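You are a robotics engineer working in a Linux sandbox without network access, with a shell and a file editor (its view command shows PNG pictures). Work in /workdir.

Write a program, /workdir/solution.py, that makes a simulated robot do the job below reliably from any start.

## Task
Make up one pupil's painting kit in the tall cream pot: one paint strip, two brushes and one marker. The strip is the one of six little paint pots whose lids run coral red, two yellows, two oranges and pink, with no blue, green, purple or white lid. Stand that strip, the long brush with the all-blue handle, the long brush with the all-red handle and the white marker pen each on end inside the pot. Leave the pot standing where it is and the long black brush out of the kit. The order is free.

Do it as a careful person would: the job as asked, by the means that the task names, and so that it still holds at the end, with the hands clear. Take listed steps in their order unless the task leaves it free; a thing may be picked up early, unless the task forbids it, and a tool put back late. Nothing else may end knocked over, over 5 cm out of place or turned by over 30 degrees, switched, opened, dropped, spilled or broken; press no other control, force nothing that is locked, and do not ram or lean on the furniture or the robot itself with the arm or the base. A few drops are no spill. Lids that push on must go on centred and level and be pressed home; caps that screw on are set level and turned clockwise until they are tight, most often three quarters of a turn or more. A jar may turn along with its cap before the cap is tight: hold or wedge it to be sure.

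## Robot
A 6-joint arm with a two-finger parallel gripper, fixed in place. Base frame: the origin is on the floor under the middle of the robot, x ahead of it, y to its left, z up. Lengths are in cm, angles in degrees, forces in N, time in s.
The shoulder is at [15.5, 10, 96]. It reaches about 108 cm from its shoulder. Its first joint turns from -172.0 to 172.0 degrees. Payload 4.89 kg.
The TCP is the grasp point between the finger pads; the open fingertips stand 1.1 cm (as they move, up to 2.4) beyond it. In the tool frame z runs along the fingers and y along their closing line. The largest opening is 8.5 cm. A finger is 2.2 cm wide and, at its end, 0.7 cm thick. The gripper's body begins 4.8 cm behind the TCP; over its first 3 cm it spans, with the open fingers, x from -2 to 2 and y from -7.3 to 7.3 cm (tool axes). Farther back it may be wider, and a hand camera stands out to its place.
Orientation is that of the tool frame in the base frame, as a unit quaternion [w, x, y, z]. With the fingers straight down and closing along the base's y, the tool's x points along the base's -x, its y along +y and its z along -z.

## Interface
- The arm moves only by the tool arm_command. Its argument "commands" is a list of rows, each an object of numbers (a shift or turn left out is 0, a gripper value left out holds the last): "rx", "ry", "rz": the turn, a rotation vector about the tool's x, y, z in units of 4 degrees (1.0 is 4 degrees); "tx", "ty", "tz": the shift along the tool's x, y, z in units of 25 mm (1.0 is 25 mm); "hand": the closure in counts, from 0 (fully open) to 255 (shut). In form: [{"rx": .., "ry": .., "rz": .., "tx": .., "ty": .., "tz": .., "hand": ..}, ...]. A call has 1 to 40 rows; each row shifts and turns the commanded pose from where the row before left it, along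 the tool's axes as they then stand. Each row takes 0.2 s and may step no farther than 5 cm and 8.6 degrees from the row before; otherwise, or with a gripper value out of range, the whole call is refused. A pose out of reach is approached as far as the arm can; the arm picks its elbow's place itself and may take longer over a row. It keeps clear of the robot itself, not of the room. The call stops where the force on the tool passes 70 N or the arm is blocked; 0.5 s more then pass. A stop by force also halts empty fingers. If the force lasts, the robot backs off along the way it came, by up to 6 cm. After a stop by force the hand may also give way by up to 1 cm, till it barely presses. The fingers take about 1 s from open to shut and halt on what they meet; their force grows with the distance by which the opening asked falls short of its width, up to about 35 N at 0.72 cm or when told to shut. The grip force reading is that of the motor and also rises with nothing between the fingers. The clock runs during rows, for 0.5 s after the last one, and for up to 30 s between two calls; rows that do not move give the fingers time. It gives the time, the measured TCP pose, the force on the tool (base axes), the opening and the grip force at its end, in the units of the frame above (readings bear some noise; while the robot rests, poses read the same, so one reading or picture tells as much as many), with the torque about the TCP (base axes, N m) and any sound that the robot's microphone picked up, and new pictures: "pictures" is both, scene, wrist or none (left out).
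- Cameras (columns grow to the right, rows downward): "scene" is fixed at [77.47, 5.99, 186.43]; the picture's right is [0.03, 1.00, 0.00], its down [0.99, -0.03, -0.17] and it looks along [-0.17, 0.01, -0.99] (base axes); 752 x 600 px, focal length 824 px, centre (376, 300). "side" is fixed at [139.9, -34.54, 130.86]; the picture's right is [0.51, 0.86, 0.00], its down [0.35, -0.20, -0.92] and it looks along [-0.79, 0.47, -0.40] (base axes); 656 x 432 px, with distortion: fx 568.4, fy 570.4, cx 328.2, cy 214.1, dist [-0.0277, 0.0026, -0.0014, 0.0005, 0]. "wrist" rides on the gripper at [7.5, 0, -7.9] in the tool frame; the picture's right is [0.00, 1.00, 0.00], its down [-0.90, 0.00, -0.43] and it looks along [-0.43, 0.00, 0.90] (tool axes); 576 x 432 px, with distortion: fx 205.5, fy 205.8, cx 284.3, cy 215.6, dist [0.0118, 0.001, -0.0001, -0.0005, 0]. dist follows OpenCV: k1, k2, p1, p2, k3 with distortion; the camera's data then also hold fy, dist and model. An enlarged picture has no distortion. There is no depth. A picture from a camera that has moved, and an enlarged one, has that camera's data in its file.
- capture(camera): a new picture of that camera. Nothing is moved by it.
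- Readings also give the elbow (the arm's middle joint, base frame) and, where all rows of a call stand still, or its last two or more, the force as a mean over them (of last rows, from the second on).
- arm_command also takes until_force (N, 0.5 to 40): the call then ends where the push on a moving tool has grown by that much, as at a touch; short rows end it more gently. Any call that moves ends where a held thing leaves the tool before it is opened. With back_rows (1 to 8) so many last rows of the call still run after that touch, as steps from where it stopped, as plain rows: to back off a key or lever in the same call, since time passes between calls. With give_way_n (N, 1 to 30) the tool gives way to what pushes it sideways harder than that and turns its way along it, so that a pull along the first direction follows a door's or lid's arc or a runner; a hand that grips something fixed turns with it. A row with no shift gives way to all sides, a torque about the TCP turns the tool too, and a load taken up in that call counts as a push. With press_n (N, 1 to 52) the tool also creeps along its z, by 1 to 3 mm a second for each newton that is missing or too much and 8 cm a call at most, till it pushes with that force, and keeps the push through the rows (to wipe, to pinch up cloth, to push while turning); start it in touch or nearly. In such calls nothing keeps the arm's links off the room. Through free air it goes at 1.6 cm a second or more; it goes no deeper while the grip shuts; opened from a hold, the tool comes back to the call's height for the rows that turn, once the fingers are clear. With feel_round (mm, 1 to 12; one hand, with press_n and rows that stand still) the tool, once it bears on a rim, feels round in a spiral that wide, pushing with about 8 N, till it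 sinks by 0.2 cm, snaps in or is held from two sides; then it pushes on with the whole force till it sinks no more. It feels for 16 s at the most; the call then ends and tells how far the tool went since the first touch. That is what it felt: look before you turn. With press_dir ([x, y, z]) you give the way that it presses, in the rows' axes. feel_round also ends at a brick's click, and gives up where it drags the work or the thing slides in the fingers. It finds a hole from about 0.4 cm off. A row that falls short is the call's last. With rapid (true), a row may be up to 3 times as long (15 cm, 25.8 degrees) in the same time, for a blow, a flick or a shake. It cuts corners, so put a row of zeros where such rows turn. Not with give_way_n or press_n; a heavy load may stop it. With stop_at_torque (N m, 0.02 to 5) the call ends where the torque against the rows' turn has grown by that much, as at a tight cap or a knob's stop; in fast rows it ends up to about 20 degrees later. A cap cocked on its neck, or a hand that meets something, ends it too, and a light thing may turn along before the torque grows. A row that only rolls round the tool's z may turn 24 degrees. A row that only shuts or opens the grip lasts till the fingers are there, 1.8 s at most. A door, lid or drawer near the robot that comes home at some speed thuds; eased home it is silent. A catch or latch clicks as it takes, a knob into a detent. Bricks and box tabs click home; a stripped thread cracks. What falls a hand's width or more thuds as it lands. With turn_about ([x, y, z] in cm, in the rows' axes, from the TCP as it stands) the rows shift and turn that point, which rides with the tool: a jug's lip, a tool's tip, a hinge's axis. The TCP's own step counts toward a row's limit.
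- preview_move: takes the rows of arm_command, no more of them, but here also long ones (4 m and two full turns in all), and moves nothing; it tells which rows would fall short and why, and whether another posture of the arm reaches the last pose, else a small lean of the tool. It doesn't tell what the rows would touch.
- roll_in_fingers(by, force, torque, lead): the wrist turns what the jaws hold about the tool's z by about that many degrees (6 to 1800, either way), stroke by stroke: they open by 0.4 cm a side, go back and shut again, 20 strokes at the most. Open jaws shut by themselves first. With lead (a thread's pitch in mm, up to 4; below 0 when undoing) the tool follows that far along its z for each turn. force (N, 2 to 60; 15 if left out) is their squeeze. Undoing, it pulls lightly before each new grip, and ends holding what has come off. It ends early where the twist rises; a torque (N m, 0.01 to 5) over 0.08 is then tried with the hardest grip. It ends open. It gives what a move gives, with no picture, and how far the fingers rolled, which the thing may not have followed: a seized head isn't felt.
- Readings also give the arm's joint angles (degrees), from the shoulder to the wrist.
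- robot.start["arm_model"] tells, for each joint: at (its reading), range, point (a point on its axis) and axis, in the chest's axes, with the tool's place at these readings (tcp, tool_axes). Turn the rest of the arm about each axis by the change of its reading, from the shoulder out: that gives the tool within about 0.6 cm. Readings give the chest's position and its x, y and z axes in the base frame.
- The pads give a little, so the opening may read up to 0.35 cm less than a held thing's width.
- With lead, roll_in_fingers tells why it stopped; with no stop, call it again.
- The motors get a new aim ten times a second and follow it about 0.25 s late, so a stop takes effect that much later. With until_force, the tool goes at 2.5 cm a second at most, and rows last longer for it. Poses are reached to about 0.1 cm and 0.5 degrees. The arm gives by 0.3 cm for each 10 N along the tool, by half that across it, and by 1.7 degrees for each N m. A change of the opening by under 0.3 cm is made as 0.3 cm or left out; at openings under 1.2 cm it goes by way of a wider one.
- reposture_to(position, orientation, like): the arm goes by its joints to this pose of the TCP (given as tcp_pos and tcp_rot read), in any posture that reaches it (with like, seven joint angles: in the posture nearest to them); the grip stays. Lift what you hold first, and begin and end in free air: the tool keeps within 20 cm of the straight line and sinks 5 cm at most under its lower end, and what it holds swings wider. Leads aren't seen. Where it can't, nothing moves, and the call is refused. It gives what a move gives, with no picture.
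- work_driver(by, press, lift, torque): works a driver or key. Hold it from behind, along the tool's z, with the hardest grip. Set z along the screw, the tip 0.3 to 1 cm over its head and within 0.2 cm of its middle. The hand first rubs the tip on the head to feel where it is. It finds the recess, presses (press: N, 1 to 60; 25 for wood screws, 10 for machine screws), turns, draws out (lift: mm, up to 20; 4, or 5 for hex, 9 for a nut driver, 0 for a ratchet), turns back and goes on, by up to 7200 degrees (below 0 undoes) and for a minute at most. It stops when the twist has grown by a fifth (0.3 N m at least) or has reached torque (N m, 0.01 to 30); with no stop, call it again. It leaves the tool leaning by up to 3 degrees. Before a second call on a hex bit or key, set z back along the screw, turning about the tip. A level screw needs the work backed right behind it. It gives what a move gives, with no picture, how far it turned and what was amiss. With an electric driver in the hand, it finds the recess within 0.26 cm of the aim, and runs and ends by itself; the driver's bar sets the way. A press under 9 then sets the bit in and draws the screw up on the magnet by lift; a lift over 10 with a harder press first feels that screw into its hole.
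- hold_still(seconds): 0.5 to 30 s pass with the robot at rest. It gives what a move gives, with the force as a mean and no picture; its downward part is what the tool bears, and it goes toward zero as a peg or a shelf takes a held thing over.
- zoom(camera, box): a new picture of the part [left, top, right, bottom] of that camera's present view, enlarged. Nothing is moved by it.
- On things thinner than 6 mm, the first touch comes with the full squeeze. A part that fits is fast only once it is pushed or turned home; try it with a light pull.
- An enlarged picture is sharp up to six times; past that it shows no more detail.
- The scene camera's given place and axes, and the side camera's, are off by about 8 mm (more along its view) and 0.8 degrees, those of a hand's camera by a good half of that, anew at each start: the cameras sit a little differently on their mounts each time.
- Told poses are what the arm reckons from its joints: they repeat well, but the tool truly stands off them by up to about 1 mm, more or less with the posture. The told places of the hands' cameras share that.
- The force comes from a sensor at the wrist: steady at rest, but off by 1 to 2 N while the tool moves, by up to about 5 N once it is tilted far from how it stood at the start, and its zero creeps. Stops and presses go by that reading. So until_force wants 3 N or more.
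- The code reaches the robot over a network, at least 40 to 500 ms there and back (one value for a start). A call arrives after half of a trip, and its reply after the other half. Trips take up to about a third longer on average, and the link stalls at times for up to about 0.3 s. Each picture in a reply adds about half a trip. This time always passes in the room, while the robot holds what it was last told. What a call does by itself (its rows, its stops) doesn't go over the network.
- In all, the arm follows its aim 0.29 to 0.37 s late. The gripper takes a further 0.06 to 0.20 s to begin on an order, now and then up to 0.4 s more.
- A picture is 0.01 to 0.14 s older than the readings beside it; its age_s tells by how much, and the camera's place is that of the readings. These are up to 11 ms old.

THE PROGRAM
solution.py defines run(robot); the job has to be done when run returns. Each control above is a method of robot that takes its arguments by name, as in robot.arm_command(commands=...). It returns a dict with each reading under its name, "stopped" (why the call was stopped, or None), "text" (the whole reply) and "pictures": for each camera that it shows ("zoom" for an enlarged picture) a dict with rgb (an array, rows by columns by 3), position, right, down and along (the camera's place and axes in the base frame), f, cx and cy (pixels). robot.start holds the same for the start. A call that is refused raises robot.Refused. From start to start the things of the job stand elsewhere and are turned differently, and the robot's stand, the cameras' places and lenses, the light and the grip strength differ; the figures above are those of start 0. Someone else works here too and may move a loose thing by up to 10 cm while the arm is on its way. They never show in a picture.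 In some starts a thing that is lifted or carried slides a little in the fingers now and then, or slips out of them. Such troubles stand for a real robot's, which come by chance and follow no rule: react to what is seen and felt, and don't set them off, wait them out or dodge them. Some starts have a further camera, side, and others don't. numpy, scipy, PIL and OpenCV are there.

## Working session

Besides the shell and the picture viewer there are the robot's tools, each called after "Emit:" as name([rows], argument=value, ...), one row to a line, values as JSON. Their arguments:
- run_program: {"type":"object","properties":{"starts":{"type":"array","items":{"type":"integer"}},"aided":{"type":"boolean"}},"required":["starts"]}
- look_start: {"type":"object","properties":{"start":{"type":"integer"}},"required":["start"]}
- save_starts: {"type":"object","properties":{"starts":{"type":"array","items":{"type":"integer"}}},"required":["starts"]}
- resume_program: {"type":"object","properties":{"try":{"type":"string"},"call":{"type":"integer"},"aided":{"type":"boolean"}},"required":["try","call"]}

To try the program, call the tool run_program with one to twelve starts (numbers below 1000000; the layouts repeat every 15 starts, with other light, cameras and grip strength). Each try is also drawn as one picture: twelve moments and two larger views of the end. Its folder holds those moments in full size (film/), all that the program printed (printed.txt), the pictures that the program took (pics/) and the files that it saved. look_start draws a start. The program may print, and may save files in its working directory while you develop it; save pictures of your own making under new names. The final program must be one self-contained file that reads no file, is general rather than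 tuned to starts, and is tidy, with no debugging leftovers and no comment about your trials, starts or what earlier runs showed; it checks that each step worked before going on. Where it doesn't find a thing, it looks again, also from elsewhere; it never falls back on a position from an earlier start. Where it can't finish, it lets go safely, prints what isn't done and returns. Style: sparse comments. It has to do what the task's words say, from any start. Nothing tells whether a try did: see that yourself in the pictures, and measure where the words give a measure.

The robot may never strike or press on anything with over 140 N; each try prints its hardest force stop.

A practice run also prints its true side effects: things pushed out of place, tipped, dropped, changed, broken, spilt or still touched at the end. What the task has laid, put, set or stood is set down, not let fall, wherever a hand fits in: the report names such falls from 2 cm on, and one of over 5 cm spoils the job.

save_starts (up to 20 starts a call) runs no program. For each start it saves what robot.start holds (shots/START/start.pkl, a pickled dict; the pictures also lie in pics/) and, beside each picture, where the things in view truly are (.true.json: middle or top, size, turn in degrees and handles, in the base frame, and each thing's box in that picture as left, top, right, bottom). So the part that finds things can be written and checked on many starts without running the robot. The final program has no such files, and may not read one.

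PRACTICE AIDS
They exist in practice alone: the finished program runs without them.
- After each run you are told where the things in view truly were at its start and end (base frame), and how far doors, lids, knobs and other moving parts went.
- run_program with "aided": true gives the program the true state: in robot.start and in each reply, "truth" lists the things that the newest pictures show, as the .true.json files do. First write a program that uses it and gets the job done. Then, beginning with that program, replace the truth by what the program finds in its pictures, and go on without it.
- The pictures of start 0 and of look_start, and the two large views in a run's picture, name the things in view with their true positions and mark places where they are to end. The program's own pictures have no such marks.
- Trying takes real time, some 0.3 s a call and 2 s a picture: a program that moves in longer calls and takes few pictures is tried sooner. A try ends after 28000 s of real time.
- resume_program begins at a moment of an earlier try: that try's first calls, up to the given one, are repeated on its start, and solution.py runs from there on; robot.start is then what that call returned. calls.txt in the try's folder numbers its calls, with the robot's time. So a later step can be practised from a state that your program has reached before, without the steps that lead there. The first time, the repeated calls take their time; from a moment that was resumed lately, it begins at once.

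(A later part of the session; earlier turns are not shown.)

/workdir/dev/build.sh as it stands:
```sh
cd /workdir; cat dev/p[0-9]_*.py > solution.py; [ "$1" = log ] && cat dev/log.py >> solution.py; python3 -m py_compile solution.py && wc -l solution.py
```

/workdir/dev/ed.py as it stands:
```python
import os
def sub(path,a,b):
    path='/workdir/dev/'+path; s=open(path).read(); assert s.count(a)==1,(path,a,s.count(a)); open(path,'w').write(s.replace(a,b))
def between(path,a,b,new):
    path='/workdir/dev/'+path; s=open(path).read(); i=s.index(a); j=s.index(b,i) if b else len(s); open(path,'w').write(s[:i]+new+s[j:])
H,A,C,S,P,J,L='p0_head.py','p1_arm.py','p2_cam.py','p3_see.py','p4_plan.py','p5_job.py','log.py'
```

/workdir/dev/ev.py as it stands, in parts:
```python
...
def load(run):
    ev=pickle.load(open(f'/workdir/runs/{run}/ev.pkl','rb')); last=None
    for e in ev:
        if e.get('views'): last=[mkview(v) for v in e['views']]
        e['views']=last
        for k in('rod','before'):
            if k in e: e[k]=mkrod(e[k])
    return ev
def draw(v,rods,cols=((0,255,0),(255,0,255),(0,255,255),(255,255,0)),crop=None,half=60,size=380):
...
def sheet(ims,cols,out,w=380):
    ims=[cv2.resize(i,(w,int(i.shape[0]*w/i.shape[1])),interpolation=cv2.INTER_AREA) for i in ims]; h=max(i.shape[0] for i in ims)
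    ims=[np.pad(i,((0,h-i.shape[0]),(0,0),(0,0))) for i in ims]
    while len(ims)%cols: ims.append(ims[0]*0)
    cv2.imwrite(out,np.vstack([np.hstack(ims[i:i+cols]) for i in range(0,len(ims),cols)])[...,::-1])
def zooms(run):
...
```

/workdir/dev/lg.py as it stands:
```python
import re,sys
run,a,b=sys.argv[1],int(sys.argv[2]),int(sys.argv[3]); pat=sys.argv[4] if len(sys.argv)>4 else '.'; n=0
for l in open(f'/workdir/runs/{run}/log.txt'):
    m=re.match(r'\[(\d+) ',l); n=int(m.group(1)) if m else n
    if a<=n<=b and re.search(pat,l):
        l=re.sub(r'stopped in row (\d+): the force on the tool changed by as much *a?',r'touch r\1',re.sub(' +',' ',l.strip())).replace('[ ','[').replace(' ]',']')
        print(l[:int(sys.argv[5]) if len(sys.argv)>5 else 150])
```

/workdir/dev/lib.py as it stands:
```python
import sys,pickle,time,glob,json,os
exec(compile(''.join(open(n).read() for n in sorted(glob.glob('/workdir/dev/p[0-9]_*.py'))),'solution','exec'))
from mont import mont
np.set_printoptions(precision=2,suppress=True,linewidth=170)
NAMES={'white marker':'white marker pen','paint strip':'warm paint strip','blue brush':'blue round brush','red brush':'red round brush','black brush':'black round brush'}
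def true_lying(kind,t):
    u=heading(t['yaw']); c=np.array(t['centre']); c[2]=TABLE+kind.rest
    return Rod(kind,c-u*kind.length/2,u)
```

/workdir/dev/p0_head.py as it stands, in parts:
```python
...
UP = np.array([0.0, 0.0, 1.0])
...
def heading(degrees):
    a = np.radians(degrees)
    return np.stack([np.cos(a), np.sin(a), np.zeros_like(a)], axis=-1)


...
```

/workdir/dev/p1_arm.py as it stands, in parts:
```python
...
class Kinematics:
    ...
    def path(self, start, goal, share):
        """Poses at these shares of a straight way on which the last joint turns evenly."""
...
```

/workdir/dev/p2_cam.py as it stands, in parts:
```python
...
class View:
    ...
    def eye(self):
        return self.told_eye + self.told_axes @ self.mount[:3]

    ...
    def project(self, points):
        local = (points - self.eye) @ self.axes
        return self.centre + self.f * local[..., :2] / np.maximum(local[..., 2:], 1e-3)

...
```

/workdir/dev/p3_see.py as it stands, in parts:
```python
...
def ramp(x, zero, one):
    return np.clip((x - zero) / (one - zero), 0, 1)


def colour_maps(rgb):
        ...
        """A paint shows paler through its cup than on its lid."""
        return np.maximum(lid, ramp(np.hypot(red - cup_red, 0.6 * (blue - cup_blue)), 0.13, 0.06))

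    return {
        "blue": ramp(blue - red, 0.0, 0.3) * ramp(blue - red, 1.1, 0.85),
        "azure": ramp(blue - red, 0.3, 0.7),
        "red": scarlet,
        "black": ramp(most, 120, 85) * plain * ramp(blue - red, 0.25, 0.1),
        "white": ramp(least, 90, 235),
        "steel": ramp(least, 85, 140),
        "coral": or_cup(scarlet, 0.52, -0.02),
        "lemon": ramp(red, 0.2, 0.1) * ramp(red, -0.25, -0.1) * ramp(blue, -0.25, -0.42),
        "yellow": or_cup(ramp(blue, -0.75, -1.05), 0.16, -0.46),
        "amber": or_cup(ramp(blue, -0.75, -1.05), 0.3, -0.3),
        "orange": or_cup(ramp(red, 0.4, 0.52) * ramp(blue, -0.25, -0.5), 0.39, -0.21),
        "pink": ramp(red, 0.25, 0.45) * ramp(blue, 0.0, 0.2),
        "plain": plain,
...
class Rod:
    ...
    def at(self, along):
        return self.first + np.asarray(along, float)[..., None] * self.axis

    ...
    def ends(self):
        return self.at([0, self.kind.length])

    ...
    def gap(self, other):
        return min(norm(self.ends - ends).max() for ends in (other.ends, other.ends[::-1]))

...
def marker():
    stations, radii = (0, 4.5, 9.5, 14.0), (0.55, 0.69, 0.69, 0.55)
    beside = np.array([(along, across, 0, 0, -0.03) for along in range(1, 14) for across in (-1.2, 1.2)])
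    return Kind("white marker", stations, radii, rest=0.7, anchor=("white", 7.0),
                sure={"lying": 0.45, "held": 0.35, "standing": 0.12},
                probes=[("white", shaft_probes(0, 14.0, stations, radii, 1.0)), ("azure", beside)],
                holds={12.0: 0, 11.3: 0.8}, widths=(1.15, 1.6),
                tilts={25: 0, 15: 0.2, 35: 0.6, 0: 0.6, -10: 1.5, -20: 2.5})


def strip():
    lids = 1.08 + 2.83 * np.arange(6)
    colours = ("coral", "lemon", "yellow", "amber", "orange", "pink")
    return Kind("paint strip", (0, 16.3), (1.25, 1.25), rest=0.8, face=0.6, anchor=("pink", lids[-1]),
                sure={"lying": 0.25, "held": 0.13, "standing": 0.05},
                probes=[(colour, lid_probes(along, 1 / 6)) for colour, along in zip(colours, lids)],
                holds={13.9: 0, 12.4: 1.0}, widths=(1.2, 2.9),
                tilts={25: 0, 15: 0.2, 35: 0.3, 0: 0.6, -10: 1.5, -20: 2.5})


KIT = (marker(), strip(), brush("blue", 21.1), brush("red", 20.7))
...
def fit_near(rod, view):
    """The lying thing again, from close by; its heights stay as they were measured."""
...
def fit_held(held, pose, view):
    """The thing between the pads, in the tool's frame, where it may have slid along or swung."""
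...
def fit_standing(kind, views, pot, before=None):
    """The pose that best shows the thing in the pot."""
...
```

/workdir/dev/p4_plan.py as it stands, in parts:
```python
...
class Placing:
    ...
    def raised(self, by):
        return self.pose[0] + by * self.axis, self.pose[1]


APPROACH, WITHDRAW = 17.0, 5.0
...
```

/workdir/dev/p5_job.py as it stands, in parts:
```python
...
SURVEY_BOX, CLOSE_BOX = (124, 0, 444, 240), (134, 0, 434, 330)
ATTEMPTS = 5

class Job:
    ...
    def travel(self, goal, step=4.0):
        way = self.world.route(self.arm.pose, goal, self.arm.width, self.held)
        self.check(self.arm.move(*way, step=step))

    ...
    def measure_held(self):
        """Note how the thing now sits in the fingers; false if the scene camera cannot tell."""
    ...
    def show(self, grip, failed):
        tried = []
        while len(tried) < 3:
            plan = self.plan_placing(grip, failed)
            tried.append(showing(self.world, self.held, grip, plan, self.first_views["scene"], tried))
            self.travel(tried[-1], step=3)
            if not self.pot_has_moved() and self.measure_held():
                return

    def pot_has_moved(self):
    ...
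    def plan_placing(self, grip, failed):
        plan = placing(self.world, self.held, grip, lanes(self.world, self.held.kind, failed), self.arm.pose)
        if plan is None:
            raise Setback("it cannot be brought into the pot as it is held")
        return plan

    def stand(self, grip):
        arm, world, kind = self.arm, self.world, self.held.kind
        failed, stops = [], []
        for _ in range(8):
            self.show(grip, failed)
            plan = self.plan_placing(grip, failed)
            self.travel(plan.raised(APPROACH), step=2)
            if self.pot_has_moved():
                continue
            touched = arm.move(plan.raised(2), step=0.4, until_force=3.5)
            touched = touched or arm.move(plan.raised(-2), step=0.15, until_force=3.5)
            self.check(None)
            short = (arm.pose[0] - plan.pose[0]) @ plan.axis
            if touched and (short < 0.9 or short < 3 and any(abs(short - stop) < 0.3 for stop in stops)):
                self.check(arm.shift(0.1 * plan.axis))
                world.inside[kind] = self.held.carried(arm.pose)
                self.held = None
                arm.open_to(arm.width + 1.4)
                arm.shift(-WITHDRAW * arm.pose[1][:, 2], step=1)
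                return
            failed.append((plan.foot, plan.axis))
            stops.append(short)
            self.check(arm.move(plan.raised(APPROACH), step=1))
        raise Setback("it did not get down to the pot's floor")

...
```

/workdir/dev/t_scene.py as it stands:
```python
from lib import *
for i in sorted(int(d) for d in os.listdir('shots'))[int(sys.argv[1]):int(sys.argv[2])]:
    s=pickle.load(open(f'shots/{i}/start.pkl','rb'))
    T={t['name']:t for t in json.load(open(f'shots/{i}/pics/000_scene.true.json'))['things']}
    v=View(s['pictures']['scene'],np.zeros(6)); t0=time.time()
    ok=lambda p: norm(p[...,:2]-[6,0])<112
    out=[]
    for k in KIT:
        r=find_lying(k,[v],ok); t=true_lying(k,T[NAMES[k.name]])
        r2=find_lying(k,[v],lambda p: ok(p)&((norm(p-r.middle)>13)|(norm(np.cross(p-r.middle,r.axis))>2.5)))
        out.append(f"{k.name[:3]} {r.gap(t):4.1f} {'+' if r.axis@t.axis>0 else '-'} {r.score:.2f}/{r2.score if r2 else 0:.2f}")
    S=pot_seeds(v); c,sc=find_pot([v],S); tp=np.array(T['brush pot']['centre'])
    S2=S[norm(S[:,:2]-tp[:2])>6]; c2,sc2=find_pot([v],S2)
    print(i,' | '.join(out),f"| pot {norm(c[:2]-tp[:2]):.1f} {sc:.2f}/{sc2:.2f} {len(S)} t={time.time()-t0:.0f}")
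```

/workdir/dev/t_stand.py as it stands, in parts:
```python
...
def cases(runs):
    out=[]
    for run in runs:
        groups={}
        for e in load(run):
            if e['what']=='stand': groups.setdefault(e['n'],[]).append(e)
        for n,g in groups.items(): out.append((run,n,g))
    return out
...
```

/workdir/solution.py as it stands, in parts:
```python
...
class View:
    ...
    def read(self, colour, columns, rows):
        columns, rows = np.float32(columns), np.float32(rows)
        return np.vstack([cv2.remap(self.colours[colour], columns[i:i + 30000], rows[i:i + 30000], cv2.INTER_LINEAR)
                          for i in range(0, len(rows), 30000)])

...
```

```bash
cd /workdir/dev; cat > /tmp/a.py <<'E'
import sys; sys.path.insert(0,'/workdir/dev')
from t_stand import *
ims=[]; k=KIT[1]
for run in ['012_start13','012_start14','012_start15','012_start18','012_start26']:
    g=cases([run])[1][2]
    e=[e for e in g if e['rod'].kind is k][0]
    r=fit_standing(k,g[0]['views'],g[0]['pot'],e['before']); c=g[0]['truth'][NAMES[k.name]]['centre']; print(round(r.score,2),r.middle-c,e['rod'].middle-c)
    if len(ims)<12:
        for i in range(4): ims.append(draw(g[0]['views'][i],[r,e['rod']],crop=g[0]['pot'],half=130,size=380))
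sheet(ims,4,'/workdir/v/a.png',w=380)
E
python3 /tmp/a.py; cd ..; python3 dev/t_scene.py 0 15 | cut -c1-140
```

```text
0.24 [-0.27 -0.35  0.24] [ 0.1  -0.34  0.25]
0.24 [0.41 0.52 0.13] [0.04 0.54 0.17]
0.25 [-0.69  0.22  0.1 ] [-0.72  0.27  0.1 ]
0.23 [-0.53  0.23  0.13] [-0.07  0.4   0.31]
0.24 [0.01 0.38 0.24] [0.04 0.38 0.23]
0 whi  0.9 - 0.89/0.23 | pai  1.0 + 0.72/0.10 | blu  1.0 + 0.56/0.04 | red  1.8 + 0.69/0.03 | pot 0.7 1.33/0.23 11807 t=8
1 whi  1.0 + 0.86/0.14 | pai  0.4 + 0.66/0.00 | blu  0.5 + 0.31/0.08 | red  0.8 + 0.49/0.03 | pot 0.3 0.98/0.25 12349 t=7
2 whi  1.2 + 0.83/0.19 | pai  1.3 + 0.75/0.00 | blu  2.0 + 0.35/0.07 | red  2.3 + 0.50/0.03 | pot 1.6 0.89/0.25 10927 t=7
3 whi  0.2 + 0.83/0.12 | pai  0.3 + 0.79/0.08 | blu  0.2 + 0.47/0.06 | red  0.4 + 0.61/0.02 | pot 0.1 1.13/0.21 11514 t=8
4 whi  1.3 + 0.86/0.18 | pai  1.8 + 0.59/0.00 | blu  1.6 + 0.31/0.11 | red  1.7 + 0.43/0.02 | pot 1.4 1.00/0.19 12625 t=8
5 whi  0.5 - 0.56/0.16 | pai  0.7 + 0.62/0.00 | blu  1.6 + 0.31/0.07 | red  1.6 + 0.45/0.02 | pot 1.0 1.11/0.22 9824 t=7
6 whi  0.7 + 0.79/0.16 | pai  0.6 + 0.62/0.00 | blu  0.6 + 0.31/0.10 | red  0.5 + 0.47/0.03 | pot 0.3 1.03/0.22 9643 t=7
7 whi  2.5 + 0.77/0.17 | pai  1.7 + 0.75/0.00 | blu  1.8 + 0.64/0.10 | red  1.7 + 0.76/0.04 | pot 1.4 1.19/0.21 15311 t=8
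8 whi  1.3 - 0.89/0.20 | pai  1.2 + 0.75/0.07 | blu  1.4 + 0.58/0.08 | red  1.4 + 0.67/0.04 | pot 1.3 1.11/0.17 15220 t=8
9 whi  3.3 + 0.89/0.22 | pai  2.9 + 0.55/0.00 | blu  3.1 + 0.47/0.05 | red  3.6 + 0.62/0.03 | pot 2.8 0.74/0.28 10517 t=7
10 whi  2.6 - 0.85/0.19 | pai  2.9 + 0.56/0.00 | blu  3.6 + 0.34/0.07 | red  3.5 + 0.51/0.02 | pot 3.0 0.89/0.22 8966 t=7
11 whi  1.0 + 0.85/0.17 | pai  0.3 + 0.52/0.00 | blu  0.7 + 0.30/0.06 | red  0.9 + 0.50/0.02 | pot 0.4 1.06/0.27 8622 t=8
12 whi  2.4 - 0.87/0.26 | pai  2.3 + 0.51/0.00 | blu  2.5 + 0.47/0.11 | red  2.4 + 0.63/0.03 | pot 2.3 1.16/0.19 12318 t=8
13 whi  0.5 - 0.77/0.21 | pai  0.7 + 0.72/0.00 | blu  1.2 + 0.38/0.08 | red  1.1 + 0.57/0.04 | pot 0.7 1.03/0.23 8855 t=8
14 whi  2.4 - 0.83/0.23 | pai  2.2 + 0.69/0.00 | blu  2.5 + 0.46/0.08 | red  2.4 + 0.66/0.04 | pot 1.9 1.19/0.20 7669 t=7
```

View /workdir/v/a.png

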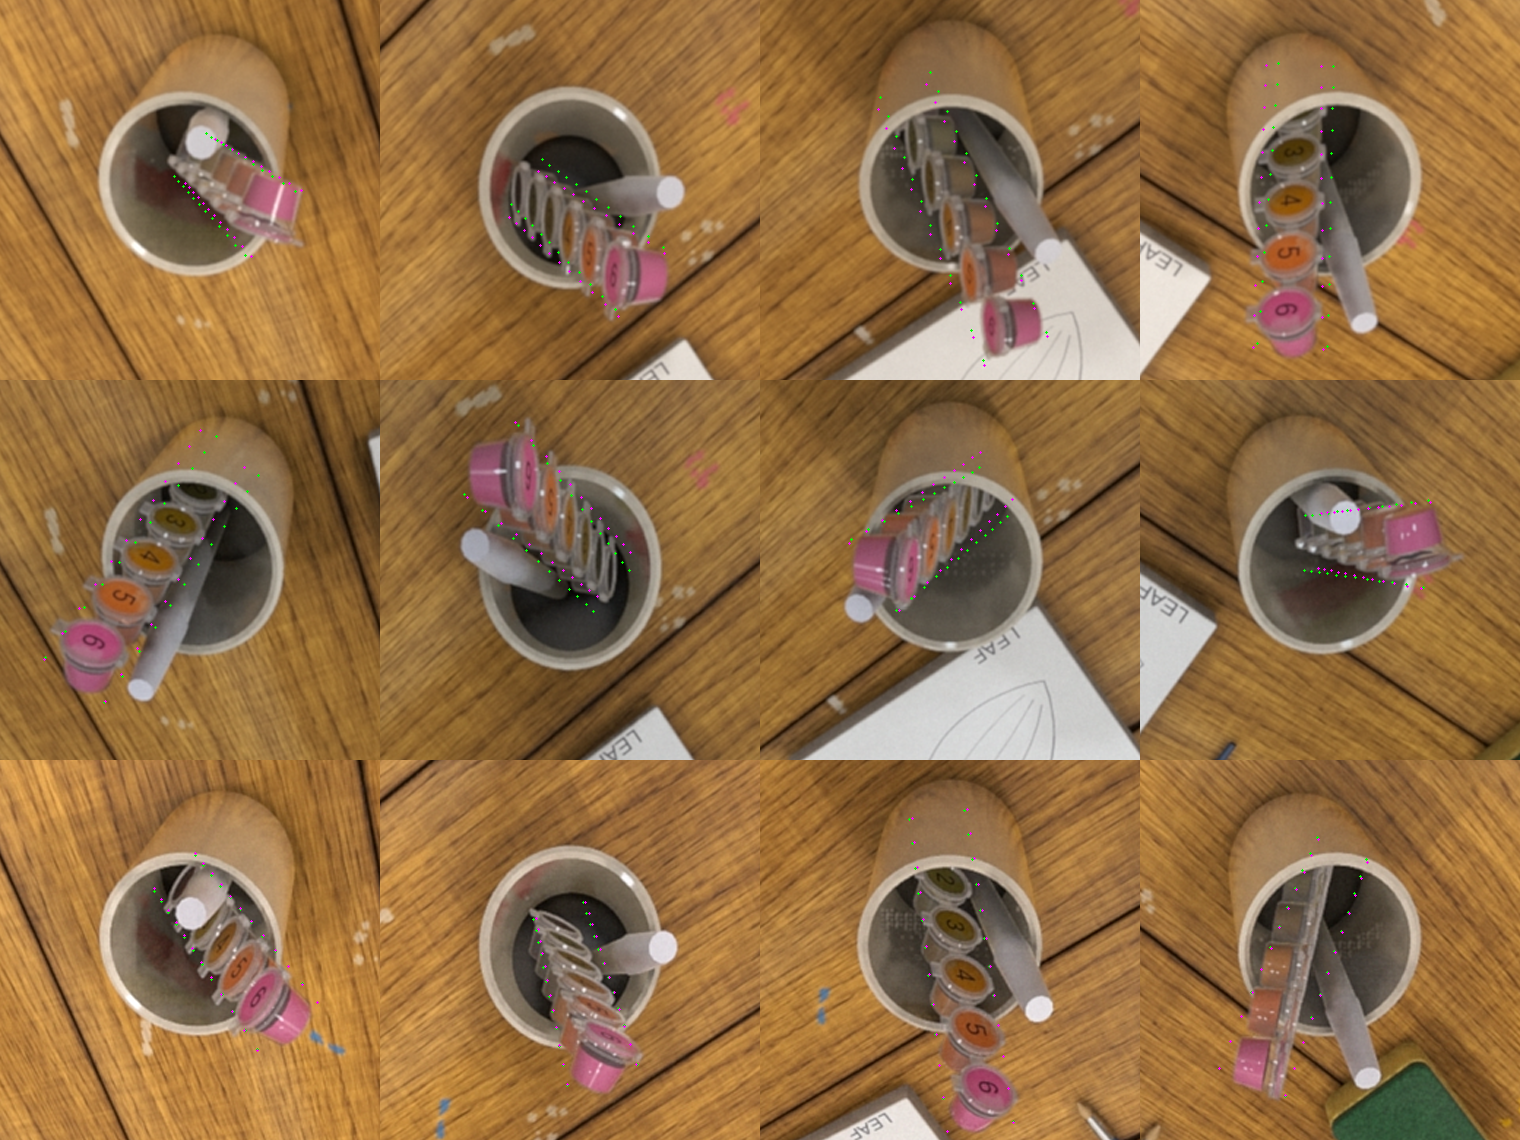

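```bash
cd /workdir/dev; python3 t_stand.py 012_start{13,14,15,18,24,26} | cut -c1-100; ONLY=strip python3 t_stand.py 011_start{7,8,9,10,11,12} | cut -c1-100; cat > /tmp/a.py <<'E'
import sys; sys.path.insert(0,'/workdir/dev')
from t_stand import *
for run in ['012_start13','012_start14','012_start15','012_start18','012_start26','011_start7']:
    z=zooms(run); pot=cases([run])[0][2][0]['pot']; vs=[z(n) for n in z.calls[1:6]]; vs=[v for v in vs if v.eye[2]<150]
    print(run,len(vs),[round(fit_standing(k,vs[:1]+vs[-3:],pot).score,2) for k in KIT[:2]])
E
python3 /tmp/a.py; grep -c "stop: stopped" ../runs/012_*/log.txt; grep -h " pot " ../runs/012_start1[34]/log.txt | cut -c1-70 | awk '{printf "%s | ", $0}' | tr -s ' ' | cut -c1-1800
```

```text
white marker present [0.17 0.18 0.19 0.24] absent [] err med [ 1.2   0.18  1.09 -0.16] max [1.79 0.7
paint strip present [0.21 0.23 0.23 0.23] absent [0.04 0.04 0.05 0.09] err med [ 1.8   0.95  0.38 -0
blue brush present [0.2  0.25 0.27 0.4 ] absent [0.05 0.05 0.05 0.05] err med [0.47 0.16 0.24 0.34] 
red brush present [0.38 0.38 0.41 0.41] absent [0.06 0.06 0.08 0.08] err med [0.78 0.26 0.25 0.4 ] m
paint strip present [0.19 0.2  0.2  0.22] absent [0.02 0.02 0.03 0.03] err med [1.09 0.45 0.52 0.03]
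012_start13 5 [np.float64(0.08), np.float64(0.01)]
012_start14 5 [np.float64(0.09), np.float64(0.01)]
012_start15 5 [np.float64(0.09), np.float64(0.01)]
012_start18 5 [np.float64(0.13), np.float64(0.01)]
012_start26 5 [np.float64(0.06), np.float64(0.02)]
011_start7 5 [np.float64(0.09), np.float64(0.02)]
../runs/012_start13/log.txt:8
../runs/012_start14/log.txt:8
../runs/012_start15/log.txt:8
../runs/012_start18/log.txt:9
../runs/012_start24/log.txt:8
../runs/012_start26/log.txt:8
[1 0s] pot [66.26 7.08] 1.04 err [-0.54 0.48] [1.04] | [13 22s] pot [66.68 6.6 ] 1.39 err [-0.12 0. ] [1.4, 1.45, 1.48, 1. | [35 70s] pot [66.7 6.55] 1.58 err [-0.1 -0.05] [1.58] | [39 76s] pot [66.83 6.5 ] 1.03 err [ 0.03 -0.1 ] [1.03] | [53 111s] pot [66.67 6.6 ] 1.41 err [-0.13 -0. ] [1.34, 1.38, 1.46, | [77 164s] pot [66.7 6.55] 1.49 err [-0.1 -0.05] [1.49] | [81 172s] pot [66.7 6.55] 1.51 err [-0.1 -0.05] [1.51] | [85 178s] pot [66.71 6.55] 1.0 err [-0.09 -0.05] [1.0] | [99 216s] pot [66.67 6.61] 1.08 err [-0.13 0.01] [1.02, 1.1, 1.18, 1 | [121 268s] pot [66.7 6.55] 1.18 err [-0.1 -0.05] [1.18] | [125 274s] pot [66.71 6.55] 1.1 err [-0.09 -0.05] [1.1] | [139 308s] pot [66.67 6.59] 0.96 err [-0.13 -0.01] [0.94, 0.95, 1.02, | [160 356s] pot [66.69 6.55] 1.01 err [-0.11 -0.05] [1.01] | [164 368s] pot [66.72 6.55] 0.81 err [-0.08 -0.05] [0.81] | [178 402s] pot [66.66 6.6 ] 0.9 err [-0.14 -0. ] [0.84, 0.86, 0.99, | [1 0s] pot [74.35 10.28] 1.19 err [-0.15 1.88] [1.19] | [13 17s] pot [74.68 8.45] 1.38 err [0.18 0.05] [1.47, 1.48, 1.45, 1.2 | [35 58s] pot [74.68 8.39] 1.63 err [ 0.18 -0.01] [1.63] | [39 60s] pot [74.67 8.37] 0.92 err [ 0.17 -0.03] [0.92] | [53 87s] pot [74.66 8.42] 1.32 err [0.16 0.02] [1.34, 1.4, 1.19, 1.34 | [74 127s] pot [74.68 8.39] 1.56 err [ 0.18 -0.01] [1.56] | [78 130s] pot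 [74.69 8.38] 1.29 err [ 0.19 -0.02] [1.29] | [92 157s] pot [74.66 8.45] 0.98 err [0.16 0.05] [1.06, 1.15, 0.86, 0. | [116 208s] pot [74.68 8.41] 1.27 err [0.18 0.01] [1.27] | [120 211s] pot [74.68 8.41] 1.23 err [0.18 0.01] [1.23] | [135 247s] pot [74.67 8.46] 0.97 err [0.17 0.06] [1.05, 1.04, 0.94, 0 | [156 283s] pot [74.68 8.41] 1.17 err [0.18 0.01] [1.17] | [160 287s] pot [74.66 8.36] 0.66 err [ 0.16 -0.04] [0.66] | [174 314s] pot [74.66 8.46] 0.86 err [0.16 0.06] [0.85, 1.0
```

```bash
cd /workdir/dev; cat > /tmp/a.py <<'E'
import sys; sys.path.insert(0,'/workdir/dev')
from t_stand import *
def bal(v):
    rgb = cv2.GaussianBlur(np.float32(v.rgb), None, 0.6) + 8
    red, blue = np.log(rgb[..., 0] / rgb[..., 1]), np.log(rgb[..., 2] / rgb[..., 1])
    wood = (red > 0.15) & (red < 0.5) & (blue < -0.4) & (blue > -0.9) & (rgb[..., 1] > 70)
    rgb *= np.float32([184, 136, 74]) / np.median(rgb[wood], axis=0)
    return np.log(rgb[..., 2] / rgb[..., 0]),rgb.min(-1)
for run in ['012_start13','012_start14','012_start15','012_start18','012_start24','012_start26','011_start7','011_start8','011_start10','011_start12']:
    g=cases([run])[0][2]; r=g[0]['rod']; r=r if r.axis[2]>0 else Rod(r.kind,r.ends[1],-r.axis,r.score); pot=g[0]['pot']; o=[]
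    for P in (r.at([14.]),r.at([11,12,13.]),r.at([7,8,9.]),pot+3.3*heading(np.arange(0,360,30)),pot-3*UP+3.1*heading(np.arange(0,360,30))):
        vals=[]
        for v in g[0]['views']:
            B,G=bal(v); q=v.project(P).round().astype(int); vals+=list(zip(B[q[:,1],q[:,0]],G[q[:,1],q[:,0]]))
        o.append('%.2f,%.0f'%tuple(np.median(vals,0)))
    print(run,round(r.score,2),'cap/upper/mid/rim/wall',o)
E
python3 /tmp/a.py; python3 lg.py 012_start18 0 200 'stop:|width|place' 130 | sed -n 5,16p
```

```text
012_start13 0.27 cap/upper/mid/rim/wall ['0.06,238', '0.02,174', '-0.03,158', '-0.11,192', '-0.21,107']
012_start14 0.32 cap/upper/mid/rim/wall ['0.06,240', '0.03,197', '-0.02,171', '-0.11,192', '-0.20,105']
012_start15 0.29 cap/upper/mid/rim/wall ['0.05,234', '-0.00,174', '-0.02,161', '-0.12,185', '-0.22,106']
012_start18 0.31 cap/upper/mid/rim/wall ['0.04,261', '-0.01,209', '-0.01,163', '-0.11,190', '-0.21,107']
012_start24 0.26 cap/upper/mid/rim/wall ['0.06,241', '0.01,173', '-0.02,161', '-0.11,195', '-0.21,108']
012_start26 0.28 cap/upper/mid/rim/wall ['0.05,235', '0.00,190', '-0.01,160', '-0.11,187', '-0.20,106']
011_start7 0.34 cap/upper/mid/rim/wall ['0.03,259', '-0.02,194', '-0.01,169', '-0.11,197', '-0.18,113']
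011_start8 0.27 cap/upper/mid/rim/wall ['0.03,230', '0.01,229', '-0.05,154', '-0.14,184', '-0.22,105']
011_start10 0.44 cap/upper/mid/rim/wall ['0.01,239', '0.01,240', '-0.03,192', '-0.12,189', '-0.21,104']
011_start12 0.44 cap/upper/mid/rim/wall ['0.03,234', '0.01,205', '-0.00,183', '-0.13,193', '-0.21,110']
[36 53s] place cost 0.51 foot [0. -0.3] axis [-0.03 -0.16 0.99] toolz [-0.21 -0.76 -0.61] q [9. 43. 76. 91. 136. 126.] clear [1.23
[42 65s] stop: touch r15[70.1, 6.16, 88.46] [-1.0, -1.5, 0.4] 1.44
[44 69s] width 2.79 [70.12, 6.18, 88.54] [9. 43. 0. 76. 91. 136. 126.]
[60 91s] width 4.11 [68.59, -19.41, 111.78] [-29. 22. 0. 66. 86. 90. -14.]
[67 107s] stop: touch r10[60.53, -19.76, 77.47] [-0.5, -0.4, 0.7] 4.11
[69 111s] width 2.55 [60.55, -19.64, 77.65] [-44. 31. 0. 117. 149. 65. 94.]
[71 114s] place cost 2.82 foot [0. 1.5] axis [-0.13 -0.06 0.99] toolz [-0.17 -0.85 -0.5] q [13. 44. 75. 83. 142. 140.] clear [2.23
[75 119s] place cost 2.42 foot [0. 1.5] axis [-0.13 -0.06 0.99] toolz [-0.39 -0.76 -0.52] q [11. 50. 61. 65. 132. 151.] clear [1.5
[79 122s] stop: touch r23[67.98, 8.29, 98.71] [-1.6, -2.1, 0.6] 2.52
[81 131s] place cost 2.48 foot [0. 1.5] axis [0.13 -0.06 0.99] toolz [-0.29 -0.85 -0.44] q [12. 54. 57. 64. 140. 135.] clear [2.56
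[85 134s] place cost 2.58 foot [0. 1.5] axis [0.13 -0.06 0.99] toolz [-0.29 -0.83 -0.48] q [12. 52. 58. 67. 139. 133.] clear [2.59
[91 147s] stop: touch r17[72.22, 8.94, 89.9] [-1.0, -2.9, 0.3] 2.52
```

```bash
cd /workdir/dev; python3 - <<'E'
from ed import *
sub(S,'''"white": ramp(least, 90, 235),''','''"white": np.maximum(ramp(least, 150, 235), ramp(least, 100, 170) * ramp(blue - red, -0.11, -0.04)),''')
sub(S,'''sure={"lying": 0.25, "held": 0.13, "standing": 0.05}''','''sure={"lying": 0.3, "held": 0.22, "standing": 0.12}''')
sub(S,'''"held": 0.35, "standing": 0.12}''','''"held": 0.35, "standing": 0.2}''')
sub(J,"ATTEMPTS = 5","ATTEMPTS = 7")
sub(J,'''            plan = self.plan_placing(grip, failed)
            self.travel(plan.raised(APPROACH), step=2)
            if self.pot_has_moved():
                continue
''','''            plan = self.line_up(grip, failed)
''')
sub(J,'''    def stand(self, grip):''','''    def line_up(self, grip, failed):
        """Hold the thing over its lane, and correct for whatever has shifted on the way."""
        for _ in range(3):
            plan = self.plan_placing(grip, failed)
            self.travel(plan.raised(APPROACH), step=2)
            before = self.held
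            self.measure_held()
            if not self.pot_has_moved() and self.held.gap(before) < 0.4:
                break
        return plan

    def stand(self, grip):''')
E
cat > /tmp/a.py <<'E'
import sys; sys.path.insert(0,'/workdir/dev')
from t_stand import *
for run in ['012_start13','012_start14','012_start15','012_start18','012_start26','011_start7']:
    z=zooms(run); C=cases([run]); pot=C[0][2][0]['pot']; vs=[z(n) for n in z.calls[1:6]]; vs=[v for v in vs if v.eye[2]<150]
    print(run,'absent %.2f'%fit_standing(KIT[0],vs[:1]+vs[-3:],pot).score,['%.2f'%fit_standing(KIT[0],g[0]['views'],pot).score for _,_,g in C[:4]],
      ['%s %.2f %.2f'%(e['what'],r.score,r.gap(e['rod'])) for e in load(run) if e['what'] in('held','near') and e['rod'].kind is KIT[0] for r in [fit_held(e['before'],e['pose'],e['views'][0]) if e['what']=='held' else fit_near(e['before'],e['views'][0])]])
E
python3 /tmp/a.py & (cd ..; python3 dev/t_scene.py 0 15 | cut -d'|' -f1,5 | tr '\n' ';'); wait
```

```text
012_start13 absent 0.04 ['0.40', '0.28', '0.28', '0.25'] ['near 0.97 0.06', 'near 0.91 0.08', 'held 0.80 0.02']
012_start14 absent 0.05 ['0.44', '0.31', '0.27', '0.26'] ['near 0.99 0.03', 'near 0.86 0.05', 'held 0.75 0.02']
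012_start15 absent 0.03 ['0.42', '0.28', '0.28', '0.25'] ['near 0.98 0.07', 'near 0.93 0.02', 'held 0.85 0.01']
012_start18 absent 0.04 ['0.40', '0.35', '0.34', '0.32'] ['near 0.97 0.04', 'near 0.98 0.05', 'held 0.80 0.00']
012_start26 absent 0.04 ['0.43', '0.34', '0.29', '0.24'] ['near 0.98 0.06', 'near 0.97 0.09', 'held 0.48 0.00']
011_start7 absent 0.04 ['0.43', '0.20', '0.20', '0.18'] ['near 0.94 0.06', 'near 0.91 0.09', 'held 0.67 0.15']
0 whi  1.0 - 0.87/0.24 | pot 0.7 1.33/0.23 17917 t=10;1 whi  1.0 + 0.86/0.20 | pot 0.3 0.98/0.25 23654 t=10;2 whi  1.2 + 0.77/0.23 | pot 1.6 0.89/0.34 20385 t=10;3 whi  0.3 - 0.80/0.16 | pot 0.1 1.13/0.21 15869 t=9;4 whi  1.3 + 0.82/0.23 | pot 1.4 1.00/0.19 25120 t=10;5 whi  0.5 - 0.47/0.23 | pot 1.0 1.11/0.22 16233 t=10;6 whi  1.2 + 0.79/0.21 | pot 0.3 1.03/0.22 16858 t=10;7 whi  1.4 + 0.75/0.19 | pot 1.4 1.19/0.21 18892 t=9;8 whi  1.3 - 0.89/0.25 | pot 1.3 1.11/0.17 22147 t=11;9 whi  3.3 + 0.88/0.27 | pot 2.8 0.74/0.28 14841 t=9;10 whi  2.7 + 0.85/0.22 | pot 3.0 0.89/0.22 14857 t=9;11 whi  1.0 + 0.81/0.24 | pot 0.4 1.06/0.27 19707 t=9;12 whi  2.4 - 0.86/0.34 | pot 2.3 1.16/0.19 20465 t=9;13 whi  0.5 - 0.76/0.28 | pot 0.7 1.03/0.27 18358 t=8;14 whi  2.4 - 0.82/0.27 | pot 1.9 1.19/0.20 11847 t=10;
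```

```bash
cd /workdir; sed -i 's/sure={"lying": 0.45, "held": 0.35/sure={"lying": 0.55, "held": 0.35/' dev/p3_see.py; sh dev/build.sh log; python3 -c "import ast;ast.parse(open('solution.py').read())"
```

```text
1321 solution.py
```

Emit:
run_program(starts=[16,17,19,20,21,39], aided=true)

```text
start 16: the program ran to its end; ended at 407 s after 182 calls; force stops 0; side effects: none; picture: runs/013_start16/film.png
truly, at the start (base frame, cm): warm paint strip middle [73.0, 2.5, 75.8], turned 93.0 degrees; brush pot middle [63.6, 21.6, 80.0], turned 96.0 degrees; blue round brush middle [81.0, 33.5, 75.5], turned -135.0 degrees; red round brush middle [78.6, 37.8, 75.5], turned -130.0 degrees; white marker pen middle [84.6, -30.4, 75.7], turned 17.0 degrees
truly, at the end (base frame, cm): warm paint strip middle [65.1, 21.3, 83.3], turned 138.0 degrees; brush pot middle [63.6, 21.7, 80.0], turned 96.0 degrees; blue round brush middle [63.1, 18.9, 85.4], turned -75.0 degrees; red round brush middle [62.2, 19.4, 85.1], turned -83.0 degrees; white marker pen middle [64.1, 19.7, 82.6], turned 107.0 degrees; coral paint lid middle [66.7, 20.6, 90.3], turned to -0.0 degrees (shut 0.0, open 150.0); lemon paint lid middle [66.0, 21.2, 87.6], turned to -0.0 degrees (shut 0.0, open 150.0); yellow paint lid middle [65.3, 21.8, 84.9], turned to 0.0 degrees (shut 0.0, open 150.0); amber paint lid middle [64.6, 22.5, 82.2], turned to -0.0 degrees (shut 0.0, open 150.0); orange paint lid middle [63.9, 23.1, 79.6], turned to -0.0 degrees (shut 0.0, open 150.0); pink paint lid middle [63.2, 23.7, 76.9], turned to -0.0 degrees (shut 0.0, open 150.0); sponge middle [57.3, 31.8, 76.6]; leaf canvas block middle [87.0, 14.9, 75.8], turned -47.0 degrees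; black round brush middle [75.6, 40.5, 75.5], turned -130.0 degrees; rubber stamp middle [61.5, 44.6, 78.9], turned -45.0 degrees
truly, parts that move: pink paint lid turns from 0 (shut) to 150 (open) degrees: -0 at the start, -0 to -0 on the way, -0 at the end; orange paint lid turns from 0 (shut) to 150 (open) degrees: -0 at the start, -0 to -0 on the way, -0 at the end; amber paint lid turns from 0 (shut) to 150 (open) degrees: -0 at the start, -0 to -0 on the way, -0 at the end; yellow paint lid turns from 0 (shut) to 150 (open) degrees: -0 at the start, -0 to -0 on the way, 0 at the end; ink pad lid turns from 0 (shut) to 175 (open) degrees: 175 at the start, 175 to 175 on the way, 175 at the end; lemon paint lid turns from 0 (shut) to 150 (open) degrees: -0 at the start, -0 to -0 on the way, -0 at the end; coral paint lid turns from 0 (shut) to 150 (open) degrees: -0 at the start, -0 to -0 on the way, -0 at the end
the kit stands in the pot
 cpu 97

start 17: the program ran to its end; ended at 427 s after 208 calls; force stops 0; side effects: none; picture: runs/013_start17/film.png
truly, at the start (base frame, cm): warm paint strip middle [63.4, -21.7, 75.8], turned -73.0 degrees; brush pot middle [64.0, 12.0, 80.0], turned 101.0 degrees; blue round brush middle [81.7, 28.0, 75.5], turned -130.0 degrees; red round brush middle [70.2, 36.0, 75.5], turned -146.0 degrees; white marker pen middle [87.3, -32.3, 75.7], turned -31.0 degrees; coral paint lid middle [61.3, -14.9, 76.7], turned to -0.0 degrees (shut 0.0, open 150.0); sponge middle [57.3, 24.8, 76.6]; lemon paint lid middle [62.1, -17.6, 76.7], turned to -0.0 degrees (shut 0.0, open 150.0); yellow paint lid middle [63.0, -20.4, 76.7], turned to -0.0 degrees (shut 0.0, open 150.0)
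truly, at the end (base frame, cm): warm paint strip middle [65.2, 12.7, 83.1], turned -12.0 degrees; brush pot middle [63.9, 12.0, 80.0], turned 100.0 degrees; blue round brush middle [62.1, 10.2, 85.0], turned -152.0 degrees; red round brush middle [62.7, 9.7, 85.1], turned -153.0 degrees; white marker pen middle [62.5, 11.7, 82.4], turned -29.0 degrees; pink paint lid middle [67.7, 11.2, 89.7], turned to -0.0 degrees (shut 0.0, open 150.0); orange paint lid middle [66.6, 11.5, 87.1], turned to -0.0 degrees (shut 0.0, open 150.0); amber paint lid middle [65.5, 11.7, 84.5], turned to -0.0 degrees (shut 0.0, open 150.0); yellow paint lid middle [64.4, 11.9, 81.9], turned to -0.0 degrees (shut 0.0, open 150.0); lemon paint lid middle [63.3, 12.2, 79.3], turned to 0.0 degrees (shut 0.0, open 150.0); coral paint lid middle [62.2, 12.4, 76.7], turned to -0.0 degrees (shut 0.0, open 150.0); sponge middle [57.3, 24.8, 76.6]; leaf canvas block middle [87.0, 7.8, 75.8], turned -47.0 degrees; black round brush middle [75.6, 33.5, 75.5], turned -130.0 degrees; rubber stamp middle [61.5, 37.5, 78.9], turned -45.0 degrees
truly, parts that move: coral paint lid turns from 0 (shut) to 150 (open) degrees: -0 at the start, -0 to -0 on the way, -0 at the end; lemon paint lid turns from 0 (shut) to 150 (open) degrees: -0 at the start, -0 to -0 on the way, 0 at the end; yellow paint lid turns from 0 (shut) to 150 (open) degrees: -0 at the start, -0 to -0 on the way, -0 at the end; ink pad lid turns from 0 (shut) to 175 (open) degrees: 175 at the start, 175 to 175 on the way, 175 at the end; amber paint lid turns from 0 (shut) to 150 (open) degrees: -0 at the start, -0 to -0 on the way, -0 at the end; orange paint lid turns from 0 (shut) to 150 (open) degrees: -0 at the start, -0 to -0 on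 the way, -0 at the end; pink paint lid turns from 0 (shut) to 150 (open) degrees: -0 at the start, -0 to -0 on the way, -0 at the end
paint strip: it slipped out of the fingers
the kit stands in the pot
 cpu 112

start 19: the program ran to its end; ended at 370 s after 182 calls; force stops 0; side effects: none; picture: runs/013_start19/film.png
truly, at the start (base frame, cm): warm paint strip middle [47.0, -20.0, 75.8], turned -59.0 degrees; brush pot middle [59.4, -20.6, 80.0], turned 64.0 degrees; blue round brush middle [77.5, -18.0, 75.5], turned -175.0 degrees; red round brush middle [89.1, -2.5, 75.5], turned 18.0 degrees; white marker pen middle [40.8, -78.4, 75.7], turned 123.0 degrees
truly, at the end (base frame, cm): warm paint strip middle [58.8, -19.3, 83.1], turned -32.0 degrees; brush pot middle [59.4, -20.6, 80.0], turned 64.0 degrees; blue round brush middle [59.6, -23.5, 86.1], turned -79.0 degrees; red round brush middle [60.1, -22.1, 85.9], turned 69.0 degrees; white marker pen middle [57.4, -21.1, 82.6], turned -145.0 degrees; coral paint lid middle [56.0, -18.6, 89.7], turned to -0.0 degrees (shut 0.0, open 150.0); lemon paint lid middle [57.0, -19.2, 87.1], turned to -0.0 degrees (shut 0.0, open 150.0); yellow paint lid middle [58.0, -19.8, 84.5], turned to -0.0 degrees (shut 0.0, open 150.0); amber paint lid middle [58.9, -20.4, 81.9], turned to -0.0 degrees (shut 0.0, open 150.0); orange paint lid middle [59.9, -21.0, 79.3], turned to -0.0 degrees (shut 0.0, open 150.0); pink paint lid middle [60.9, -21.6, 76.7], turned to -0.0 degrees (shut 0.0, open 150.0); leaf canvas block middle [67.0, -36.0, 75.8], turned -92.0 degrees; sponge middle [58.0, -3.0, 76.6]; black round brush middle [77.1, -9.8, 75.5], turned -175.0 degrees; flower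 canvas block middle [84.0, -37.0, 75.8], turned -87.0 degrees; green jar lid middle [58.0, -58.0, 80.6], turned -45.0 degrees
truly, parts that move: pink paint lid turns from 0 (shut) to 150 (open) degrees: -0 at the start, -0 to -0 on the way, -0 at the end; orange paint lid turns from 0 (shut) to 150 (open) degrees: -0 at the start, -0 to -0 on the way, -0 at the end; amber paint lid turns from 0 (shut) to 150 (open) degrees: -0 at the start, -0 to -0 on the way, -0 at the end; yellow paint lid turns from 0 (shut) to 150 (open) degrees: -0 at the start, -0 to -0 on the way, -0 at the end; lemon paint lid turns from 0 (shut) to 150 (open) degrees: -0 at the start, -0 to -0 on the way, -0 at the end; coral paint lid turns from 0 (shut) to 150 (open) degrees: -0 at the start, -0 to -0 on the way, -0 at the end; ink pad lid turns from 0 (shut) to 175 (open) degrees: 175 at the start, 175 to 175 on the way, 175 at the end; dryer switch slides from 0 (shut) to 14 (open) mm: 0 at the start, 0 to 0 on the way, 0 at the end
the kit stands in the pot
 cpu 103

start 20: the program ran to its end; ended at 370 s after 180 calls; force stops 0; side effects: none; picture: runs/013_start20/film.png
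truly, at the start (base frame, cm): warm paint strip middle [68.3, -23.8, 75.8], turned 35.0 degrees; brush pot middle [70.1, 2.5, 80.0], turned -47.0 degrees; blue round brush middle [81.7, 27.9, 75.5], turned -130.0 degrees; red round brush middle [78.6, 30.7, 75.5], turned -130.0 degrees; white marker pen middle [78.2, -43.4, 75.7], turned 147.0 degrees; sponge middle [57.3, 24.7, 76.6]; orange paint lid middle [71.8, -21.4, 76.7], turned to -0.0 degrees (shut 0.0, open 150.0); amber paint lid middle [69.5, -23.0, 76.7], turned to -0.0 degrees (shut 0.0, open 150.0); pink paint lid middle [74.2, -19.8, 76.7], turned to -0.0 degrees (shut 0.0, open 150.0); yellow paint lid middle [67.2, -24.6, 76.7], turned to -0.0 degrees (shut 0.0, open 150.0); lemon paint lid middle [64.8, -26.2, 76.7], turned to -0.0 degrees (shut 0.0, open 150.0); coral paint lid middle [62.5, -27.8, 76.7], turned to -0.0 degrees (shut 0.0, open 150.0); leaf canvas block middle [87.0, 7.8, 75.8], turned -47.0 degrees
truly, at the end (base frame, cm): warm paint strip middle [71.7, 2.3, 83.3], turned -42.0 degrees; brush pot middle [70.1, 2.6, 80.0], turned -47.0 degrees; blue round brush middle [71.0, 5.0, 85.0], turned 48.0 degrees; red round brush middle [68.8, 0.0, 85.8], turned -90.0 degrees; white marker pen middle [69.9, 0.5, 82.6], turned -88.0 degrees; pink paint lid middle [72.7, 0.6, 90.1], turned to -0.0 degrees (shut 0.0, open 150.0); orange paint lid middle [72.0, 1.3, 87.5], turned to -0.0 degrees (shut 0.0, open 150.0); amber paint lid middle [71.2, 2.0, 84.8], turned to -0.0 degrees (shut 0.0, open 150.0); yellow paint lid middle [70.4, 2.7, 82.2], turned to -0.0 degrees (shut 0.0, open 150.0); lemon paint lid middle [69.7, 3.4, 79.6], turned to -0.0 degrees (shut 0.0, open 150.0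); coral paint lid middle [68.9, 4.1, 76.9], turned to -0.0 degrees (shut 0.0, open 150.0); leaf canvas block middle [87.0, 7.8, 75.8], turned -47.0 degrees; green jar lid middle [96.2, -14.1, 80.6], turned 0.0 degrees; green paint jar middle [96.2, -14.1, 78.0], turned 0.0 degrees; yellow jar lid middle [104.1, -7.9, 80.6], turned 9.0 degrees
truly, parts that move: orange paint lid turns from 0 (shut) to 150 (open) degrees: -0 at the start, -0 to -0 on the way, -0 at the end; amber paint lid turns from 0 (shut) to 150 (open) degrees: -0 at the start, -0 to -0 on the way, -0 at the end; pink paint lid turns from 0 (shut) to 150 (open) degrees: -0 at the start, -0 to -0 on the way, -0 at the end; yellow paint lid turns from 0 (shut) to 150 (open) degrees: -0 at the start, -0 to -0 on the way, -0 at the end; lemon paint lid turns from 0 (shut) to 150 (open) degrees: -0 at the start, -0 to -0 on the way, -0 at the end; coral paint lid turns from 0 (shut) to 150 (open) degrees: -0 at the start, -0 to -0 on the way, -0 at the end; ink pad lid turns from 0 (shut) to 175 (open) degrees: 175 at the start, 175 to 175 on the way, 175 at the end
the kit stands in the pot
 cpu 101

start 21: the program ran to its end; ended at 906 s after 415 calls; force stops 0; side effects: none; picture: runs/013_start21/film.png
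truly, at the start (base frame, cm): warm paint strip middle [63.6, -14.2, 75.8], turned 29.0 degrees; brush pot middle [70.0, 4.7, 80.0], turned -82.0 degrees; blue round brush middle [78.1, 26.0, 75.5], turned -127.0 degrees; red round brush middle [75.1, 34.2, 75.5], turned -130.0 degrees; white marker pen middle [92.9, -26.9, 75.7], turned 118.0 degrees; sponge middle [53.7, 28.3, 76.6]; index card middle [45.3, 39.6, 75.1], turned -135.0 degrees; rubber stamp middle [58.0, 41.0, 78.9], turned -45.0 degrees
truly, at the end (base frame, cm): warm paint strip middle [68.9, 5.8, 83.3], turned 106.0 degrees; brush pot middle [70.0, 4.7, 80.0], turned -82.0 degrees; blue round brush middle [68.4, 2.5, 85.0], turned -149.0 degrees; red round brush middle [71.4, 5.0, 85.6], turned 91.0 degrees; white marker pen middle [71.6, 5.6, 82.6], turned 5.0 degrees
truly, parts that move: pink paint lid turns from 0 (shut) to 150 (open) degrees: -0 at the start, -0 to -0 on the way, -0 at the end; orange paint lid turns from 0 (shut) to 150 (open) degrees: -0 at the start, -0 to -0 on the way, -0 at the end; amber paint lid turns from 0 (shut) to 150 (open) degrees: -0 at the start, -0 to -0 on the way, -0 at the end; yellow paint lid turns from 0 (shut) to 150 (open) degrees: -0 at the start, -0 to -0 on the way, -0 at the end; lemon paint lid turns from 0 (shut) to 150 (open) degrees: -0 at the start, -0 to -0 on the way, -0 at the end; coral paint lid turns from 0 (shut) to 150 (open) degrees: -0 at the start, -0 to -0 on the way, -0 at the end; ink pad lid turns from 0 (shut) to 175 (open) degrees: 175 at the start, 175 to 175 on the way, 175 at the end; dryer switch slides from 0 (shut) to 14 (open) mm: 0 at the start, 0 to 0 on the way, 0 at the end
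white marker: it was not found
white marker: it was not found
white marker: it was not found
white marker: it was not found
white marker: it was not found
white marker: it was not found
not done, not standing in the pot: white marker
 cpu 224

start 39: the program ran to its end; ended at 385 s after 178 calls; force stops 0; side effects: none; picture: runs/013_start39/film.png
truly, at the start (base frame, cm): warm paint strip middle [65.8, -6.6, 75.8], turned 46.0 degrees; brush pot middle [68.4, 7.2, 80.0], turned 87.0 degrees; blue round brush middle [78.1, 31.5, 75.5], turned -130.0 degrees; red round brush middle [76.5, 47.7, 75.5], turned 48.0 degrees; white marker pen middle [86.3, -33.0, 75.7], turned -95.0 degrees; coral paint lid middle [61.0, -11.7, 76.7], turned to -0.0 degrees (shut 0.0, open 150.0); lemon paint lid middle [62.9, -9.7, 76.7], turned to -0.0 degrees (shut 0.0, open 150.0); yellow paint lid middle [64.9, -7.6, 76.7], turned to -0.0 degrees (shut 0.0, open 150.0); amber paint lid middle [66.9, -5.6, 76.7], turned to -0.0 degrees (shut 0.0, open 150.0); orange paint lid middle [68.8, -3.6, 76.7], turned to -0.0 degrees (shut 0.0, open 150.0); pink paint lid middle [70.8, -1.5, 76.7], turned to -0.0 degrees (shut 0.0, open 150.0)
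truly, at the end (base frame, cm): warm paint strip middle [69.9, 7.6, 83.2], turned -144.0 degrees; brush pot middle [68.4, 7.2, 80.0], turned 87.0 degrees; blue round brush middle [67.5, 4.6, 85.3], turned -73.0 degrees; red round brush middle [66.3, 5.6, 85.1], turned -106.0 degrees; white marker pen middle [67.8, 9.1, 82.6], turned -52.0 degrees; coral paint lid middle [71.4, 9.0, 90.1], turned to -0.0 degrees (shut 0.0, open 150.0); lemon paint lid middle [70.5, 8.3, 87.5], turned to -0.0 degrees (shut 0.0, open 150.0); yellow paint lid middle [69.6, 7.7, 84.9], turned to -0.0 degrees (shut 0.0, open 150.0); amber paint lid middle [68.7, 7.0, 82.3], turned to -0.0 degrees (shut 0.0, open 150.0); orange paint lid middle [67.8, 6.3, 79.7], turned to -0.0 degrees (shut 0.0, open 150.0); pink paint lid middle [66.8, 5.7, 77.1], turned to -0.0 degrees (shut 0.0, open 150.0); leaf canvas block middle [83.4, 11.3, 75.8], turned -47.0 degrees; green jar lid middle [92.6, -10.6, 80.6], turned 0.0 degrees; green paint jar middle [92.6, -10.6, 78.0], turned 0.0 degrees; yellow jar lid middle [100.6, -4.4, 80.6], turned 9.0 degrees; yellow paint jar middle [100.6, -4.4, 78.0], turned 9.0 degrees
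truly, parts that move: coral paint lid turns from 0 (shut) to 150 (open) degrees: -0 at the start, -0 to -0 on the way, -0 at the end; lemon paint lid turns from 0 (shut) to 150 (open) degrees: -0 at the start, -0 to 0.2 on the way, -0 at the end; yellow paint lid turns from 0 (shut) to 150 (open) degrees: -0 at the start, -0 to -0 on the way, -0 at the end; amber paint lid turns from 0 (shut) to 150 (open) degrees: -0 at the start, -0 to -0 on the way, -0 at the end; orange paint lid turns from 0 (shut) to 150 (open) degrees: -0 at the start, -0 to -0 on the way, -0 at the end; pink paint lid turns from 0 (shut) to 150 (open) degrees: -0 at the start, -0 to -0 on the way, -0 at the end; ink pad lid turns from 0 (shut) to 175 (open) degrees: 175 at the start, 175 to 175 on the way, 175 at the end; dryer switch slides from 0 (shut) to 14 (open) mm: 0 at the start, 0 to 0 on the way, 0 at the end
the kit stands in the pot
 cpu 98
```

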